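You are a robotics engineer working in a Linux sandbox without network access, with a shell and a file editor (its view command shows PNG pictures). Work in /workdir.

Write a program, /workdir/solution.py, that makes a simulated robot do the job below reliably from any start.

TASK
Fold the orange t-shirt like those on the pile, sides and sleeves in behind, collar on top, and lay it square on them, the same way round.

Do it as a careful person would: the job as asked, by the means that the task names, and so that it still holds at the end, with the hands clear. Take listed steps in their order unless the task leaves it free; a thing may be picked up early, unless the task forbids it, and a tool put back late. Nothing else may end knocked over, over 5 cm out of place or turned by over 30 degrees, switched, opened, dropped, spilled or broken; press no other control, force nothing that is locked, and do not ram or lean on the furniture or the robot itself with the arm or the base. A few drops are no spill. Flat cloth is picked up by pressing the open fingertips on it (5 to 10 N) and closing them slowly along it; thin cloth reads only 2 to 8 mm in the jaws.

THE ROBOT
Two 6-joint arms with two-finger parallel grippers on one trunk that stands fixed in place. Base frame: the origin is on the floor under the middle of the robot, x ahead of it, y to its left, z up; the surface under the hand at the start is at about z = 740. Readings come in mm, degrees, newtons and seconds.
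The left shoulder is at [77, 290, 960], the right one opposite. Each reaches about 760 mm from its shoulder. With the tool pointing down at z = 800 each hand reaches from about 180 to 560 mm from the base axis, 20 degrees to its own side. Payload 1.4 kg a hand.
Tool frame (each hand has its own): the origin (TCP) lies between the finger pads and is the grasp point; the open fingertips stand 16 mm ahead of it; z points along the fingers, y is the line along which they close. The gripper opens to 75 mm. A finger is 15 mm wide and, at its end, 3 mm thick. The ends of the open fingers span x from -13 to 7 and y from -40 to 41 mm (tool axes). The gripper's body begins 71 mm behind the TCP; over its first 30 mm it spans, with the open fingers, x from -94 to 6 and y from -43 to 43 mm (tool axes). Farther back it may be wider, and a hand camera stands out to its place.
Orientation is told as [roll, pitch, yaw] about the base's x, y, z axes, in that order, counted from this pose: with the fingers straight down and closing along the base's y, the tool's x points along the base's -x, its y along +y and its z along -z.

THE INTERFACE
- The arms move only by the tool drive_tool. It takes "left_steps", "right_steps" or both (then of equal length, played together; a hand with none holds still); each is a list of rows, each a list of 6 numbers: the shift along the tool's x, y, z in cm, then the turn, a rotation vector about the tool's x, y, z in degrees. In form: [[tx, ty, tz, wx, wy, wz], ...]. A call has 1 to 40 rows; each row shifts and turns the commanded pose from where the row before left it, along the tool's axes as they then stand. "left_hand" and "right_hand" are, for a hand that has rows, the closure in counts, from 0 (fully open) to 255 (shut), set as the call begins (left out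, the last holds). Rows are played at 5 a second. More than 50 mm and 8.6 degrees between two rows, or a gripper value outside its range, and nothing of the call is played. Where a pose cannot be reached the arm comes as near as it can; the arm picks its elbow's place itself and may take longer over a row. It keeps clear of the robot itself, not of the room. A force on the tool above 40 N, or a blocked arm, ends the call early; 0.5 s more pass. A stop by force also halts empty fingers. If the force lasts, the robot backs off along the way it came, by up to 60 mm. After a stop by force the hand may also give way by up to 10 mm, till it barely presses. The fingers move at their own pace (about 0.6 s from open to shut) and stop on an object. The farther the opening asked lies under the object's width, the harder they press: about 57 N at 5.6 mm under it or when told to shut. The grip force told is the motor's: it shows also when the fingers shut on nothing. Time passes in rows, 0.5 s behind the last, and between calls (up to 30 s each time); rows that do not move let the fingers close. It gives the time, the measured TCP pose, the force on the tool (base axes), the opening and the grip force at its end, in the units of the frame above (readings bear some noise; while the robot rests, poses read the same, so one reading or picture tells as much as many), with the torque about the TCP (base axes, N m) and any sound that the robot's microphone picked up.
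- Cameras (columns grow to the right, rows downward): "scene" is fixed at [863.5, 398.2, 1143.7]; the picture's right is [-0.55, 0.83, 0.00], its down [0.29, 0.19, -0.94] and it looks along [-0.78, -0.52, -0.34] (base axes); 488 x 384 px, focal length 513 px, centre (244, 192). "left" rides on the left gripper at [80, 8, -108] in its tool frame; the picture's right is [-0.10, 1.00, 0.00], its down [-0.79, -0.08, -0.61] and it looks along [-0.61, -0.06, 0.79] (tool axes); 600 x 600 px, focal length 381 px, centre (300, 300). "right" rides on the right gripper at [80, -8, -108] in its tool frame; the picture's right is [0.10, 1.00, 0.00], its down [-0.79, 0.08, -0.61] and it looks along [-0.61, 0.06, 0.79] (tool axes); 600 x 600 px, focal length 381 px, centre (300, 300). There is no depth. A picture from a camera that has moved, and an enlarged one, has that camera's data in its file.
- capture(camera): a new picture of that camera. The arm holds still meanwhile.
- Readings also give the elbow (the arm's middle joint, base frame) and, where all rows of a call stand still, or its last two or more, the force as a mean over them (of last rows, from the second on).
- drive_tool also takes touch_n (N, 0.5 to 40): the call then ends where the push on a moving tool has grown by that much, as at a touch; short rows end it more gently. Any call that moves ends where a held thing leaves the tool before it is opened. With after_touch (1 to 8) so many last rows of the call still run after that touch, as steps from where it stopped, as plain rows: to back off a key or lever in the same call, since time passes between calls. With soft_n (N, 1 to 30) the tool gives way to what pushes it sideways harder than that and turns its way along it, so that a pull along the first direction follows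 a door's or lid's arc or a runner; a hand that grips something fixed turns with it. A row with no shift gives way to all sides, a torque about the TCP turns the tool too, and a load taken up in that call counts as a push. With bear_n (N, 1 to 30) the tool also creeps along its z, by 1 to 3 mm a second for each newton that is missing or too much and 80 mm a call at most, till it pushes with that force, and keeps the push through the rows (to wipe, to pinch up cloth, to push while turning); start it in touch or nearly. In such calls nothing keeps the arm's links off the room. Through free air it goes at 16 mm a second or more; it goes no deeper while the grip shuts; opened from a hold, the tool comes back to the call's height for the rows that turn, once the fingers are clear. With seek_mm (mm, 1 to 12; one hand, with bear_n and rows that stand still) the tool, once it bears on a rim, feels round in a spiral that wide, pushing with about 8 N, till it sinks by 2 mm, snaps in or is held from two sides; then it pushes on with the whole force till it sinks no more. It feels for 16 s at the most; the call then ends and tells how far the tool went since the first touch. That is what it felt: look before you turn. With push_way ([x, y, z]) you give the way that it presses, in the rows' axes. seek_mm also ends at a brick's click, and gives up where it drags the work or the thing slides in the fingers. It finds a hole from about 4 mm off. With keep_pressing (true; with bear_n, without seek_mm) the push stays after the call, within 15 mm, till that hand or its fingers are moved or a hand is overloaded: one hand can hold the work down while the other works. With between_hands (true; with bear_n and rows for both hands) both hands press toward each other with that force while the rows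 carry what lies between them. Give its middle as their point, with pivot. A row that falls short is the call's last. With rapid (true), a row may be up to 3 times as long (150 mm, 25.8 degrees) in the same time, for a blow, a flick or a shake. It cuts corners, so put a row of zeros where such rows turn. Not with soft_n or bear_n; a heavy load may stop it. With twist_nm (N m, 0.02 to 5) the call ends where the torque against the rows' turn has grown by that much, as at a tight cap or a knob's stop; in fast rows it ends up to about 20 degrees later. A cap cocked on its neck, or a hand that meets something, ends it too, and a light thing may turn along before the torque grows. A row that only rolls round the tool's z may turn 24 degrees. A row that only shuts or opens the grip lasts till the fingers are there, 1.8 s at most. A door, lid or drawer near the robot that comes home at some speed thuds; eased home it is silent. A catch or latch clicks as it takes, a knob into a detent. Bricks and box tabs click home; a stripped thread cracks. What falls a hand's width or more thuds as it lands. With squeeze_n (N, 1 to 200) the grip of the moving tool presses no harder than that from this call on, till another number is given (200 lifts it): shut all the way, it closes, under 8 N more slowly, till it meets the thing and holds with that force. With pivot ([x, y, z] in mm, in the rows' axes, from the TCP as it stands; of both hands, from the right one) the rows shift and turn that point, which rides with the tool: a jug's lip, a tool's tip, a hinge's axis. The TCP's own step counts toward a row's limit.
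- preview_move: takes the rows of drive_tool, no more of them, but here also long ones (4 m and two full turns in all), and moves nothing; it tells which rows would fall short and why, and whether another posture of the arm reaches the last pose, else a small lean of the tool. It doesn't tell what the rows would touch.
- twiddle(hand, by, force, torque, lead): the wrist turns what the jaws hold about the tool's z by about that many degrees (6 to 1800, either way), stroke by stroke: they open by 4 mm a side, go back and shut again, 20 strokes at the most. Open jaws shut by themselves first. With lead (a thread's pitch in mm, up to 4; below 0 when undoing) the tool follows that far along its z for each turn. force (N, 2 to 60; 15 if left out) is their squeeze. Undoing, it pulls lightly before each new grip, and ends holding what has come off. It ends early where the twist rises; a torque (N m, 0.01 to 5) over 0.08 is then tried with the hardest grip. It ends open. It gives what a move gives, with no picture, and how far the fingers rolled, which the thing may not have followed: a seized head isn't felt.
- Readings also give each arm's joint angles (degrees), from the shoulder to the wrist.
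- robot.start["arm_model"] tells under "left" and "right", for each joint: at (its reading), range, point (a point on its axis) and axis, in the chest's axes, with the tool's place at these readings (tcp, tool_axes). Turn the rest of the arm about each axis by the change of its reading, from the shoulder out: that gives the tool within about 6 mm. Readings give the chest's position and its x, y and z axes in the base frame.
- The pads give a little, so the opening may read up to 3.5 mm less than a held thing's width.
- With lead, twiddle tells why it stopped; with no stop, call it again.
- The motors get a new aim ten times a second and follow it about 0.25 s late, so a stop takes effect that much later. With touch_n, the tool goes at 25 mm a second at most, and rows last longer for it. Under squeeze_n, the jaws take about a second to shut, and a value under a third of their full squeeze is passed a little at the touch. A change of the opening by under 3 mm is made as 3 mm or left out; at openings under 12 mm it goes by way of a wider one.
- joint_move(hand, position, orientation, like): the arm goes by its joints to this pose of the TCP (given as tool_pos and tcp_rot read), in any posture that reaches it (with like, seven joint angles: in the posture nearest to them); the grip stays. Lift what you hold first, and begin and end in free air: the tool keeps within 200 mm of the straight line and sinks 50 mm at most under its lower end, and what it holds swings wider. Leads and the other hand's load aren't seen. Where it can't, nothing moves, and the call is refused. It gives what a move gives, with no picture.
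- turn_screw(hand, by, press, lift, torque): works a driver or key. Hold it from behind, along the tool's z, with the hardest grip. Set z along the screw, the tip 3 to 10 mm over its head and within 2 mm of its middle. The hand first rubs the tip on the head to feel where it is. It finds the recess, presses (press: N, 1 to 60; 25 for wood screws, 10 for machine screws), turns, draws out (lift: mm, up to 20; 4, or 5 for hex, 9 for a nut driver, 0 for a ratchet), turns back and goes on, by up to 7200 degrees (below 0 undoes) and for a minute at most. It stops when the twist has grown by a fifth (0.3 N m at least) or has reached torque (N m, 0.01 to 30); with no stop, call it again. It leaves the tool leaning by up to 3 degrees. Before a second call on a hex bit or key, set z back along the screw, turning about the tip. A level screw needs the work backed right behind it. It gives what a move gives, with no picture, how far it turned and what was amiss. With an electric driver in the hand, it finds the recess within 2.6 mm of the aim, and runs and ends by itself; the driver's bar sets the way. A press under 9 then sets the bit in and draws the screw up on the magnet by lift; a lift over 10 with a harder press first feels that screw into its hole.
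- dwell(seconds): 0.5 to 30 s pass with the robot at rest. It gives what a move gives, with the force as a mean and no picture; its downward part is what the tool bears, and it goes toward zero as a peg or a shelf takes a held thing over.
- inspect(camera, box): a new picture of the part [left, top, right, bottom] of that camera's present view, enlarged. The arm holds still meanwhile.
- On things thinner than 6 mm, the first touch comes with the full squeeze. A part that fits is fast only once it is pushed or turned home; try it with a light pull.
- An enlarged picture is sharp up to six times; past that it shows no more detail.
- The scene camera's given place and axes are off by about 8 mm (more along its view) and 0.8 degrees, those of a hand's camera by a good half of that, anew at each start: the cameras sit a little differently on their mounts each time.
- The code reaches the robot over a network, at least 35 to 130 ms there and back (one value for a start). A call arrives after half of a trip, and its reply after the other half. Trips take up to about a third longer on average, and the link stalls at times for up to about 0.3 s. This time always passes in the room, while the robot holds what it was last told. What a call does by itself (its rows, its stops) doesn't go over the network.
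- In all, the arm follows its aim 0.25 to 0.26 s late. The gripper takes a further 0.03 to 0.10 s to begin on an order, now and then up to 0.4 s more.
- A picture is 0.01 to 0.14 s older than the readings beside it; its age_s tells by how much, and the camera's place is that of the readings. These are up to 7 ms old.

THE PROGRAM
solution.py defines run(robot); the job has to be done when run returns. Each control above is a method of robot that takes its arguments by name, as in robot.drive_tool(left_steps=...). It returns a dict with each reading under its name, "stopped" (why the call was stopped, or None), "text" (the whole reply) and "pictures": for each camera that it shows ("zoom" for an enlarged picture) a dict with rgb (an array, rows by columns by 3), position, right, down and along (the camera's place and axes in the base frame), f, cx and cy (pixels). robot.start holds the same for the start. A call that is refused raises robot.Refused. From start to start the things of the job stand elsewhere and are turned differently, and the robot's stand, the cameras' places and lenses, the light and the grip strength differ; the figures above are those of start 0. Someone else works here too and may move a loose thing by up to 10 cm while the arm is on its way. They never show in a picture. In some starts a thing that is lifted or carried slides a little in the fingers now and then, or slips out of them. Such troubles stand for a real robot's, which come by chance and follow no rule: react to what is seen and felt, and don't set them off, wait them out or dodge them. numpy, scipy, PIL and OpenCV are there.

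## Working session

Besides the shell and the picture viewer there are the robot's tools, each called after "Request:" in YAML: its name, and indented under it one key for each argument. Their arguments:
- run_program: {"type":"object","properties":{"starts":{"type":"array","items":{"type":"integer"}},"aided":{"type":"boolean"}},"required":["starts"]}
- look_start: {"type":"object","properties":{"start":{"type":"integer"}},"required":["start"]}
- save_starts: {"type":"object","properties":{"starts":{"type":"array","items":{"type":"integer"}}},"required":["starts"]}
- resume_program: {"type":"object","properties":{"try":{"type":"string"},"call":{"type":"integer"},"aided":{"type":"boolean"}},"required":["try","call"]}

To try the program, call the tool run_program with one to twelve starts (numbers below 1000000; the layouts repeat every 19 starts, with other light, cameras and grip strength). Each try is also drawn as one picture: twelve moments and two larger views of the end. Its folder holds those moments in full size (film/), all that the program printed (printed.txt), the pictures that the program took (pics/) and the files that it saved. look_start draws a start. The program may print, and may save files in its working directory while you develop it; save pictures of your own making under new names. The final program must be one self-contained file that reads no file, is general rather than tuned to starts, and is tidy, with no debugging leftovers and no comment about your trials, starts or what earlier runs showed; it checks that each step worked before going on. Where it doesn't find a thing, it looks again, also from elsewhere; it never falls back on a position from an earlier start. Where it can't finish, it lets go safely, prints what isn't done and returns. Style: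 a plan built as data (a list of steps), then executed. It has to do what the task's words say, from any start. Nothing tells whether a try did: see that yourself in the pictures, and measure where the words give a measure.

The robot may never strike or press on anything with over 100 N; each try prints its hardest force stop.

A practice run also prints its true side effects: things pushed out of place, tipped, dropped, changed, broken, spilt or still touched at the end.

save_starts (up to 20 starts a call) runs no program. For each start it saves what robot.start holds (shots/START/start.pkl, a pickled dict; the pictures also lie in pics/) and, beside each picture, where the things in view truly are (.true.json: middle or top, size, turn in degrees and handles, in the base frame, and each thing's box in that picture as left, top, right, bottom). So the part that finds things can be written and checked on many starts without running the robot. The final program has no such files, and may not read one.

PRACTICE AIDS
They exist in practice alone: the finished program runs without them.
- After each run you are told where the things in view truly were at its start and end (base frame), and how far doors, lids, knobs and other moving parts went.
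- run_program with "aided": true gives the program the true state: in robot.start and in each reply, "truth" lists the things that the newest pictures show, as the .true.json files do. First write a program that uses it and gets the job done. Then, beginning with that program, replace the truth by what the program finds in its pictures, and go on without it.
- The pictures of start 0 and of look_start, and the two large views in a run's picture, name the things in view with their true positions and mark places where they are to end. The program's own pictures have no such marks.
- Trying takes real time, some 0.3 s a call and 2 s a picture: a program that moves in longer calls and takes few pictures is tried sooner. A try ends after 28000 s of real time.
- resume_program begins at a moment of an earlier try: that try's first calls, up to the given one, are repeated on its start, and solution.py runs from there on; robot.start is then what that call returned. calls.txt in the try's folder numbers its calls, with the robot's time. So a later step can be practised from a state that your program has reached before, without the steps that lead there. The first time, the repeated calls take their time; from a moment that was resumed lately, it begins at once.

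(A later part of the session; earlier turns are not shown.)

Request:
run_program:
  starts: [1186,1187,1188,1190,1191,1192,1194,1195,1196,1197]
  aided: false

```text
start 1186: the program ran to its end; ended at 1454 s after 737 calls; force stops 0; side effects: none; picture: runs/050_start1186/film.png
truly, at the start (base frame, mm): orange t-shirt middle [474.0, 18.0, 766.0], its own corners (two of the hem, then the upper outer ends) [[493.0, 15.0, 741.0], [448.0, 64.0, 741.0], [419.0, 95.0, 745.0], [554.0, -41.0, 741.0]], the middle of its top edge [451.0, 130.0, 741.0], 24% lying open; folded orange t-shirt middle [463.0, -353.0, 771.0], turned -89.0 degrees; folded orange t-shirt middle [461.0, -350.0, 750.0], turned -91.0 degrees
truly, at the end (base frame, mm): orange t-shirt middle [458.0, -7.0, 745.0], its own corners (two of the hem, then the upper outer ends) [[543.0, 230.0, 743.0], [295.0, 156.0, 743.0], [290.0, -148.0, 742.0], [710.0, -25.0, 745.0]], the middle of its top edge [512.0, -187.0, 742.0], 89% lying open; folded orange t-shirt middle [463.0, -353.0, 771.0], turned -89.0 degrees; folded orange t-shirt middle [461.0, -350.0, 750.0], turned -91.0 degrees
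Step: find the pile
Step: find the shirt
Step: spread the shirt out, print up
Step: spread the shirt out, print up
Step: spread the shirt out, print up
Step: spread the shirt out, print up
Step: spread the shirt out, print up
Step: spread the shirt out, print up
Step: fold one side and its sleeve in behind
Step: fold the other side and its sleeve in behind
Step: fold the shirt in half and lay it square on the pile
The shirt is to be folded again: its overhang is not right.
Step: find the shirt
Step: spread the shirt out, print up
Step: spread the shirt out, print up
Step: spread the shirt out, print up
Step: spread the shirt out, print up
Step: spread the shirt out, print up
Step: spread the shirt out, print up
Step: spread the shirt out, print up
Step: spread the shirt out, print up
Step: spread the shirt out, print up
Step: spread the shirt out, print up
Step: spread the shirt out, print up
Step: spread the shirt out, print up
Step: spread the shirt out, print up
Step: spread the shirt out, print up
Step: spread the shirt out, print up
Step: spread the shirt out, print up
Step: spread the shirt out, print up
Step: spread the shirt out, print up
Step: spread the shirt out, print up
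Step: spread the shirt out, print up
Step: spread the shirt out, print up
Step: spread the shirt out, print up
Step: spread the shirt out, print up
Step: spread the shirt out, print up
Step: spread the shirt out, print up
Step: spread the shirt out, print up
Step: spread the shirt out, print up
Step: spread the shirt out, print up
Step: fold one side and its sleeve in behind
Step: fold the other side and its sleeve in behind
Step: fold the shirt in half and lay it square on the pile
The shirt is to be folded again: its overhang is not right.
Step: find the shirt
Step: spread the shirt out, print up
Step: spread the shirt out, print up
Not done: spread the shirt out, print up; fold one side and its sleeve in behind; fold the other side and its sleeve in behind; slide the pile nearer, if both hands cannot reach it; fold the shirt in half and lay it square on the pile

start 1187: the program ran to its end; ended at 212 s after 108 calls; force stops 0; side effects: none; picture: runs/050_start1187/film.png
truly, at the start (base frame, mm): orange t-shirt middle [473.0, 46.0, 766.0], its own corners (two of the hem, then the upper outer ends) [[488.0, 35.0, 741.0], [473.0, 100.0, 741.0], [462.0, 141.0, 745.0], [515.0, -43.0, 741.0]], the middle of its top edge [506.0, 156.0, 741.0], 24% lying open; folded orange t-shirt middle [513.0, -303.0, 771.0], turned -89.0 degrees; folded orange t-shirt middle [511.0, -300.0, 750.0], turned -91.0 degrees
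truly, at the end (base frame, mm): orange t-shirt middle [503.0, -290.0, 796.0], its own corners (two of the hem, then the upper outer ends) [[555.0, -279.0, 784.0], [562.0, -332.0, 793.0], [568.0, -277.0, 801.0], [567.0, -286.0, 782.0]], the middle of its top edge [629.0, -295.0, 783.0], 32% lying open; folded orange t-shirt middle [513.0, -303.0, 771.0], turned -89.0 degrees; folded orange t-shirt middle [511.0, -300.0, 750.0], turned -91.0 degrees
Step: find the pile
Step: find the shirt
Step: spread the shirt out, print up
Step: spread the shirt out, print up
Step: spread the shirt out, print up
Step: fold one side and its sleeve in behind
Step: fold the other side and its sleeve in behind
Step: fold the shirt in half and lay it square on the pile
The shirt lies folded on the pile.

start 1188: the program ran to its end; ended at 302 s after 144 calls; force stops 0; side effects: none; picture: runs/050_start1188/film.png
truly, at the start (base frame, mm): orange t-shirt middle [498.0, 52.0, 766.0], its own corners (two of the hem, then the upper outer ends) [[513.0, 40.0, 741.0], [500.0, 106.0, 741.0], [492.0, 147.0, 745.0], [536.0, -40.0, 741.0]], the middle of its top edge [537.0, 160.0, 741.0], 24% lying open; folded orange t-shirt middle [463.0, -303.0, 771.0], turned -89.0 degrees; folded orange t-shirt middle [461.0, -300.0, 750.0], turned -91.0 degrees
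truly, at the end (base frame, mm): orange t-shirt middle [448.0, -307.0, 798.0], its own corners (two of the hem, then the upper outer ends) [[517.0, -258.0, 783.0], [511.0, -333.0, 790.0], [514.0, -277.0, 795.0], [500.0, -307.0, 795.0]], the middle of its top edge [567.0, -300.0, 783.0], 30% lying open; folded orange t-shirt middle [463.0, -303.0, 771.0], turned -89.0 degrees
Step: find the pile
Step: find the shirt
Step: spread the shirt out, print up
Step: spread the shirt out, print up
Step: spread the shirt out, print up
Step: spread the shirt out, print up
Step: spread the shirt out, print up
Step: fold one side and its sleeve in behind
Step: fold the other side and its sleeve in behind
Step: fold the shirt in half and lay it square on the pile
The shirt lies folded on the pile.

start 1190: the program ran to its end; ended at 623 s after 297 calls; force stops 1, the hardest at 40 N; side effects: none; picture: runs/050_start1190/film.png
truly, at the start (base frame, mm): orange t-shirt middle [486.0, 245.0, 766.0], its own corners (two of the hem, then the upper outer ends) [[505.0, 247.0, 741.0], [451.0, 285.0, 741.0], [416.0, 308.0, 745.0], [577.0, 205.0, 741.0]], the middle of its top edge [438.0, 350.0, 741.0], 24% lying open; folded orange t-shirt middle [463.0, -203.0, 771.0], turned -89.0 degrees; folded orange t-shirt middle [461.0, -200.0, 750.0], turned -91.0 degrees
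truly, at the end (base frame, mm): orange t-shirt middle [449.0, -201.0, 798.0], its own corners (two of the hem, then the upper outer ends) [[515.0, -171.0, 791.0], [481.0, -252.0, 795.0], [523.0, -162.0, 802.0], [487.0, -196.0, 783.0]], the middle of its top edge [575.0, -210.0, 783.0], 29% lying open; folded orange t-shirt middle [463.0, -203.0, 771.0], turned -89.0 degrees
Step: find the pile
Step: find the shirt
Step: spread the shirt out, print up
Trouble: a move was cut short: stopped in row 25 (right hand): the force on the tool passed its limit at 40 N (the readings are from after the stop); the commanded pose is now the measured one
Step: spread the shirt out, print up
Step: spread the shirt out, print up
Step: spread the shirt out, print up
Step: spread the shirt out, print up
Step: spread the shirt out, print up
Step: fold one side and its sleeve in behind
Step: spread the shirt out, print up
Step: fold one side and its sleeve in behind
Step: fold the other side and its sleeve in behind
Step: fold the shirt in half and lay it square on the pile
The shirt is to be folded again: its collar is not right.
Step: find the shirt
Step: spread the shirt out, print up
Step: spread the shirt out, print up
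Step: fold one side and its sleeve in behind
Step: fold the other side and its sleeve in behind
Step: fold the shirt in half and lay it square on the pile
The shirt lies folded on the pile.

start 1191: the program ran to its end; ended at 261 s after 118 calls; force stops 0; side effects: none; picture: runs/050_start1191/film.png
truly, at the start (base frame, mm): orange t-shirt middle [433.0, 260.0, 766.0], its own corners (two of the hem, then the upper outer ends) [[452.0, 261.0, 741.0], [398.0, 300.0, 741.0], [363.0, 324.0, 745.0], [524.0, 220.0, 741.0]], the middle of its top edge [386.0, 365.0, 741.0], 24% lying open; folded orange t-shirt middle [463.0, -203.0, 771.0], turned -89.0 degrees; folded orange t-shirt middle [461.0, -200.0, 750.0], turned -91.0 degrees
truly, at the end (base frame, mm): orange t-shirt middle [442.0, -203.0, 797.0], its own corners (two of the hem, then the upper outer ends) [[508.0, -182.0, 786.0], [527.0, -253.0, 788.0], [496.0, -163.0, 803.0], [497.0, -226.0, 791.0]], the middle of its top edge [556.0, -209.0, 783.0], 28% lying open; folded orange t-shirt middle [463.0, -203.0, 771.0], turned -89.0 degrees; folded orange t-shirt middle [461.0, -200.0, 750.0], turned -91.0 degrees
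Step: find the pile
Step: find the shirt
Step: spread the shirt out, print up
Step: spread the shirt out, print up
Step: spread the shirt out, print up
Step: spread the shirt out, print up
Step: fold one side and its sleeve in behind
Step: fold the other side and its sleeve in behind
Step: fold the shirt in half and lay it square on the pile
The shirt lies folded on the pile.

start 1192: the program ran to its end; ended at 472 s after 228 calls; force stops 0; side effects: none; picture: runs/050_start1192/film.png
truly, at the start (base frame, mm): orange t-shirt middle [490.0, 76.0, 766.0], its own corners (two of the hem, then the upper outer ends) [[509.0, 72.0, 741.0], [467.0, 124.0, 741.0], [441.0, 157.0, 745.0], [566.0, 12.0, 741.0]], the middle of its top edge [474.0, 189.0, 741.0], 24% lying open; folded orange t-shirt middle [463.0, -303.0, 771.0], turned -89.0 degrees; folded orange t-shirt middle [461.0, -300.0, 750.0], turned -91.0 degrees
truly, at the end (base frame, mm): orange t-shirt middle [438.0, -304.0, 798.0], its own corners (two of the hem, then the upper outer ends) [[489.0, -214.0, 795.0], [503.0, -314.0, 801.0], [520.0, -296.0, 798.0], [492.0, -280.0, 791.0]], the middle of its top edge [560.0, -302.0, 789.0], 29% lying open; folded orange t-shirt middle [463.0, -303.0, 771.0], turned -89.0 degrees; folded orange t-shirt middle [461.0, -300.0, 750.0], turned -91.0 degrees
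Step: find the pile
Step: find the shirt
Step: spread the shirt out, print up
Step: spread the shirt out, print up
Step: spread the shirt out, print up
Step: spread the shirt out, print up
Step: spread the shirt out, print up
Step: spread the shirt out, print up
Step: spread the shirt out, print up
Step: spread the shirt out, print up
Step: spread the shirt out, print up
Step: spread the shirt out, print up
Step: fold one side and its sleeve in behind
Step: fold the other side and its sleeve in behind
Step: fold the shirt in half and lay it square on the pile
The shirt lies folded on the pile.

start 1194: the program ran to its end; ended at 1016 s after 466 calls; force stops 0; side effects: none; picture: runs/050_start1194/film.png
truly, at the start (base frame, mm): orange t-shirt middle [469.0, 178.0, 766.0], its own corners (two of the hem, then the upper outer ends) [[486.0, 168.0, 741.0], [463.0, 231.0, 741.0], [447.0, 270.0, 745.0], [521.0, 93.0, 741.0]], the middle of its top edge [489.0, 291.0, 741.0], 24% lying open; folded orange t-shirt middle [513.0, -253.0, 771.0], turned -89.0 degrees; folded orange t-shirt middle [511.0, -250.0, 750.0], turned -91.0 degrees
truly, at the end (base frame, mm): orange t-shirt middle [508.0, -253.0, 796.0], its own corners (two of the hem, then the upper outer ends) [[573.0, -213.0, 787.0], [580.0, -293.0, 789.0], [576.0, -213.0, 809.0], [554.0, -232.0, 793.0]], the middle of its top edge [630.0, -254.0, 778.0], 29% lying open
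Step: find the pile
Step: find the shirt
Step: spread the shirt out, print up
Step: spread the shirt out, print up
Step: spread the shirt out, print up
Step: spread the shirt out, print up
Step: spread the shirt out, print up
Step: fold one side and its sleeve in behind
Step: fold the other side and its sleeve in behind
Step: fold the shirt in half and lay it square on the pile
The shirt is to be folded again: its overhang is not right.
Step: find the shirt
Step: spread the shirt out, print up
Step: spread the shirt out, print up
Step: fold one side and its sleeve in behind
Step: spread the shirt out, print up
Step: fold one side and its sleeve in behind
Step: fold the other side and its sleeve in behind
Step: fold the shirt in half and lay it square on the pile
The shirt is to be folded again: its width is not right.
Step: find the shirt
Step: spread the shirt out, print up
Step: spread the shirt out, print up
Step: spread the shirt out, print up
Step: spread the shirt out, print up
Step: spread the shirt out, print up
Step: spread the shirt out, print up
Step: spread the shirt out, print up
Step: spread the shirt out, print up
Step: fold one side and its sleeve in behind
Step: fold the other side and its sleeve in behind
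Step: fold the shirt in half and lay it square on the pile
The shirt lies folded on the pile.

start 1195: the program ran to its end; ended at 409 s after 192 calls; force stops 0; side effects: none; picture: runs/050_start1195/film.png
truly, at the start (base frame, mm): orange t-shirt middle [401.0, 89.0, 766.0], its own corners (two of the hem, then the upper outer ends) [[420.0, 91.0, 741.0], [366.0, 129.0, 741.0], [331.0, 153.0, 745.0], [491.0, 49.0, 741.0]], the middle of its top edge [355.0, 194.0, 741.0], 24% lying open
truly, at the end (base frame, mm): orange t-shirt middle [686.0, -229.0, 799.0], its own corners (two of the hem, then the upper outer ends) [[682.0, -148.0, 789.0], [740.0, -192.0, 798.0], [704.0, -146.0, 794.0], [707.0, -187.0, 796.0]], the middle of its top edge [781.0, -153.0, 783.0], 28% lying open
Step: find the pile
Step: find the shirt
Step: spread the shirt out, print up
Step: spread the shirt out, print up
Step: spread the shirt out, print up
Step: spread the shirt out, print up
Step: spread the shirt out, print up
Step: fold one side and its sleeve in behind
Step: fold the other side and its sleeve in behind
Step: slide the pile nearer, if both hands cannot reach it
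Step: fold the shirt in half and lay it square on the pile
Step: leave the pile where it stood
Step: leave the pile where it stood
Step: leave the pile where it stood
The shirt lies folded on the pile.

start 1196: the program ran to its end; ended at 353 s after 171 calls; force stops 0; side effects: none; picture: runs/050_start1196/film.png
truly, at the start (base frame, mm): orange t-shirt middle [487.0, 41.0, 766.0], its own corners (two of the hem, then the upper outer ends) [[501.0, 28.0, 741.0], [493.0, 94.0, 741.0], [487.0, 136.0, 745.0], [518.0, -53.0, 741.0]], the middle of its top edge [533.0, 147.0, 741.0], 24% lying open; folded orange t-shirt middle [513.0, -303.0, 771.0], turned -89.0 degrees; folded orange t-shirt middle [511.0, -300.0, 750.0], turned -91.0 degrees
truly, at the end (base frame, mm): orange t-shirt middle [501.0, -297.0, 797.0], its own corners (two of the hem, then the upper outer ends) [[584.0, -271.0, 793.0], [583.0, -353.0, 784.0], [565.0, -259.0, 808.0], [534.0, -309.0, 801.0]], the middle of its top edge [622.0, -292.0, 783.0], 29% lying open; folded orange t-shirt middle [513.0, -303.0, 771.0], turned -89.0 degrees
Step: find the pile
Step: find the shirt
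Step: spread the shirt out, print up
Step: spread the shirt out, print up
Step: spread the shirt out, print up
Step: spread the shirt out, print up
Step: spread the shirt out, print up
Step: spread the shirt out, print up
Step: fold one side and its sleeve in behind
Step: fold the other side and its sleeve in behind
Step: fold the shirt in half and lay it square on the pile
The shirt lies folded on the pile.

start 1197: the program ran to its end; ended at 756 s after 357 calls; force stops 0; side effects: none; picture: runs/050_start1197/film.png
truly, at the start (base frame, mm): orange t-shirt middle [498.0, 46.0, 766.0], its own corners (two of the hem, then the upper outer ends) [[516.0, 40.0, 741.0], [480.0, 96.0, 741.0], [457.0, 132.0, 745.0], [565.0, -26.0, 741.0]], the middle of its top edge [494.0, 161.0, 741.0], 24% lying open; folded orange t-shirt middle [463.0, -353.0, 771.0], turned -89.0 degrees; folded orange t-shirt middle [461.0, -350.0, 750.0], turned -91.0 degrees
truly, at the end (base frame, mm): orange t-shirt middle [452.0, -364.0, 797.0], its own corners (two of the hem, then the upper outer ends) [[538.0, -342.0, 788.0], [510.0, -395.0, 783.0], [533.0, -322.0, 794.0], [494.0, -353.0, 789.0]], the middle of its top edge [566.0, -353.0, 783.0], 28% lying open; folded orange t-shirt middle [463.0, -353.0, 771.0], turned -89.0 degrees
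Step: find the pile
Step: find the shirt
Step: spread the shirt out, print up
Step: spread the shirt out, print up
Step: spread the shirt out, print up
Step: spread the shirt out, print up
Step: spread the shirt out, print up
Step: fold one side and its sleeve in behind
Step: spread the shirt out, print up
Step: fold one side and its sleeve in behind
Step: fold the other side and its sleeve in behind
Step: fold the shirt in half and lay it square on the pile
The shirt is to be folded again: its overhang is not right.
Step: find the shirt
Step: spread the shirt out, print up
Step: spread the shirt out, print up
Step: spread the shirt out, print up
Step: spread the shirt out, print up
Step: spread the shirt out, print up
Step: spread the shirt out, print up
Step: spread the shirt out, print up
Step: fold one side and its sleeve in behind
Step: fold the other side and its sleeve in behind
Step: fold the shirt in half and lay it square on the pile
The shirt lies folded on the pile.
```

```bash
cd /workdir; cmp solution.py /tmp/clean_050.py && echo same; cat dev/ends2.py | head -40; timeout 100 python3 dev/ends2.py 050 1187 1188 1190 1191 1192 1194 1195 1196 1197; cmp solution.py /tmp/clean_050.py && echo same
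```

```text
same
import sys,glob,cv2,json,numpy as np,re
ims=[]
P={0:(463,-353),5:(463,-353),7:(463,-353),8:(463,-353),2:(513,-203),3:(463,-253),6:(463,-203),12:(463,-203),13:(463,-203),9:(513,-303),18:(513,-303),10:(463,-303),14:(463,-303),16:(513,-253),1:(789,-134),4:(789,-134),17:(718,-205),15:(612,113),11:(148,-577)}
for s in sys.argv[2:]:
    d=f'/workdir/runs/{sys.argv[1]}_start{s}';row=[]
    k=int(s)%19;p=np.array(P[k]);a=np.radians({1:46,4:46,17:46,15:46,11:-44}.get(k,1));up=np.array([np.cos(a),np.sin(a)]);left=np.array([-up[1],up[0]])
    fs=sorted(glob.glob(d+'/pics/*.json'))[-4:]
    js=sorted([(json.load(open(f)),f) for f in fs],key=lambda j:np.linalg.norm(np.array(j[0]['position'][:2])-p))
    j,f=js[0];im=cv2.imread(f[:-4]+'png')
    r,c=np.mgrid[:340,:300];pts=np.dstack([p+(170-r)[...,None]*up+(150-c)[...,None]*left,np.full(r.shape,800)])-j['position']
    v=pts@np.array([j['right'],j['down'],j['along']]).T
    o=cv2.remap(im,(v[...,0]/v[...,2]*j['f']+j['cx']).astype('f'),(v[...,1]/v[...,2]*j['f']+j['cy']).astype('f'),1);cv2.putText(o,s,(4,16),0,.6,(255,255,255),2);ims.append(o)
C=5 if len(ims)<11 else 6
while len(ims)%C: ims.append(ims[0]*0)
cv2.imwrite('/workdir/pics/a.png',np.vstack([np.hstack(ims[i:i+C]) for i in range(0,len(ims),C)]))
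same
```

View /workdir/pics/a.png

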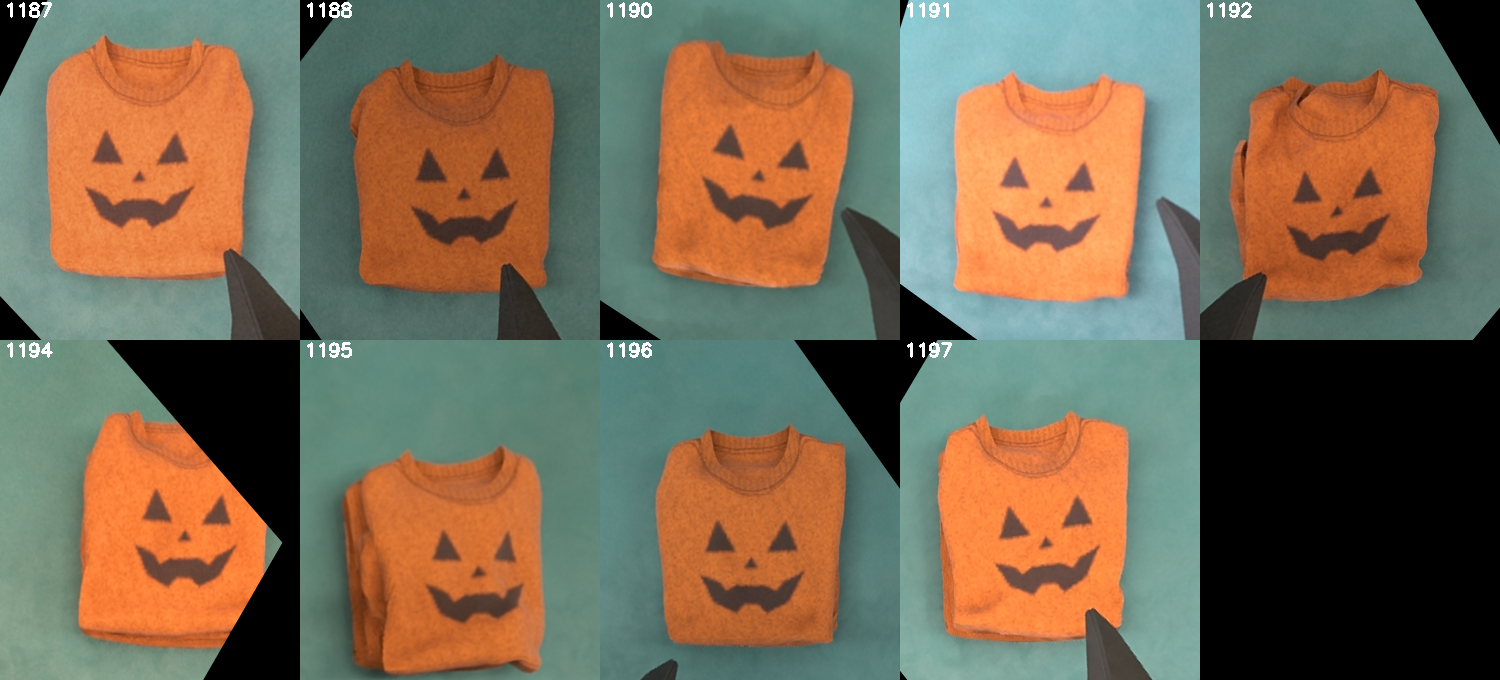

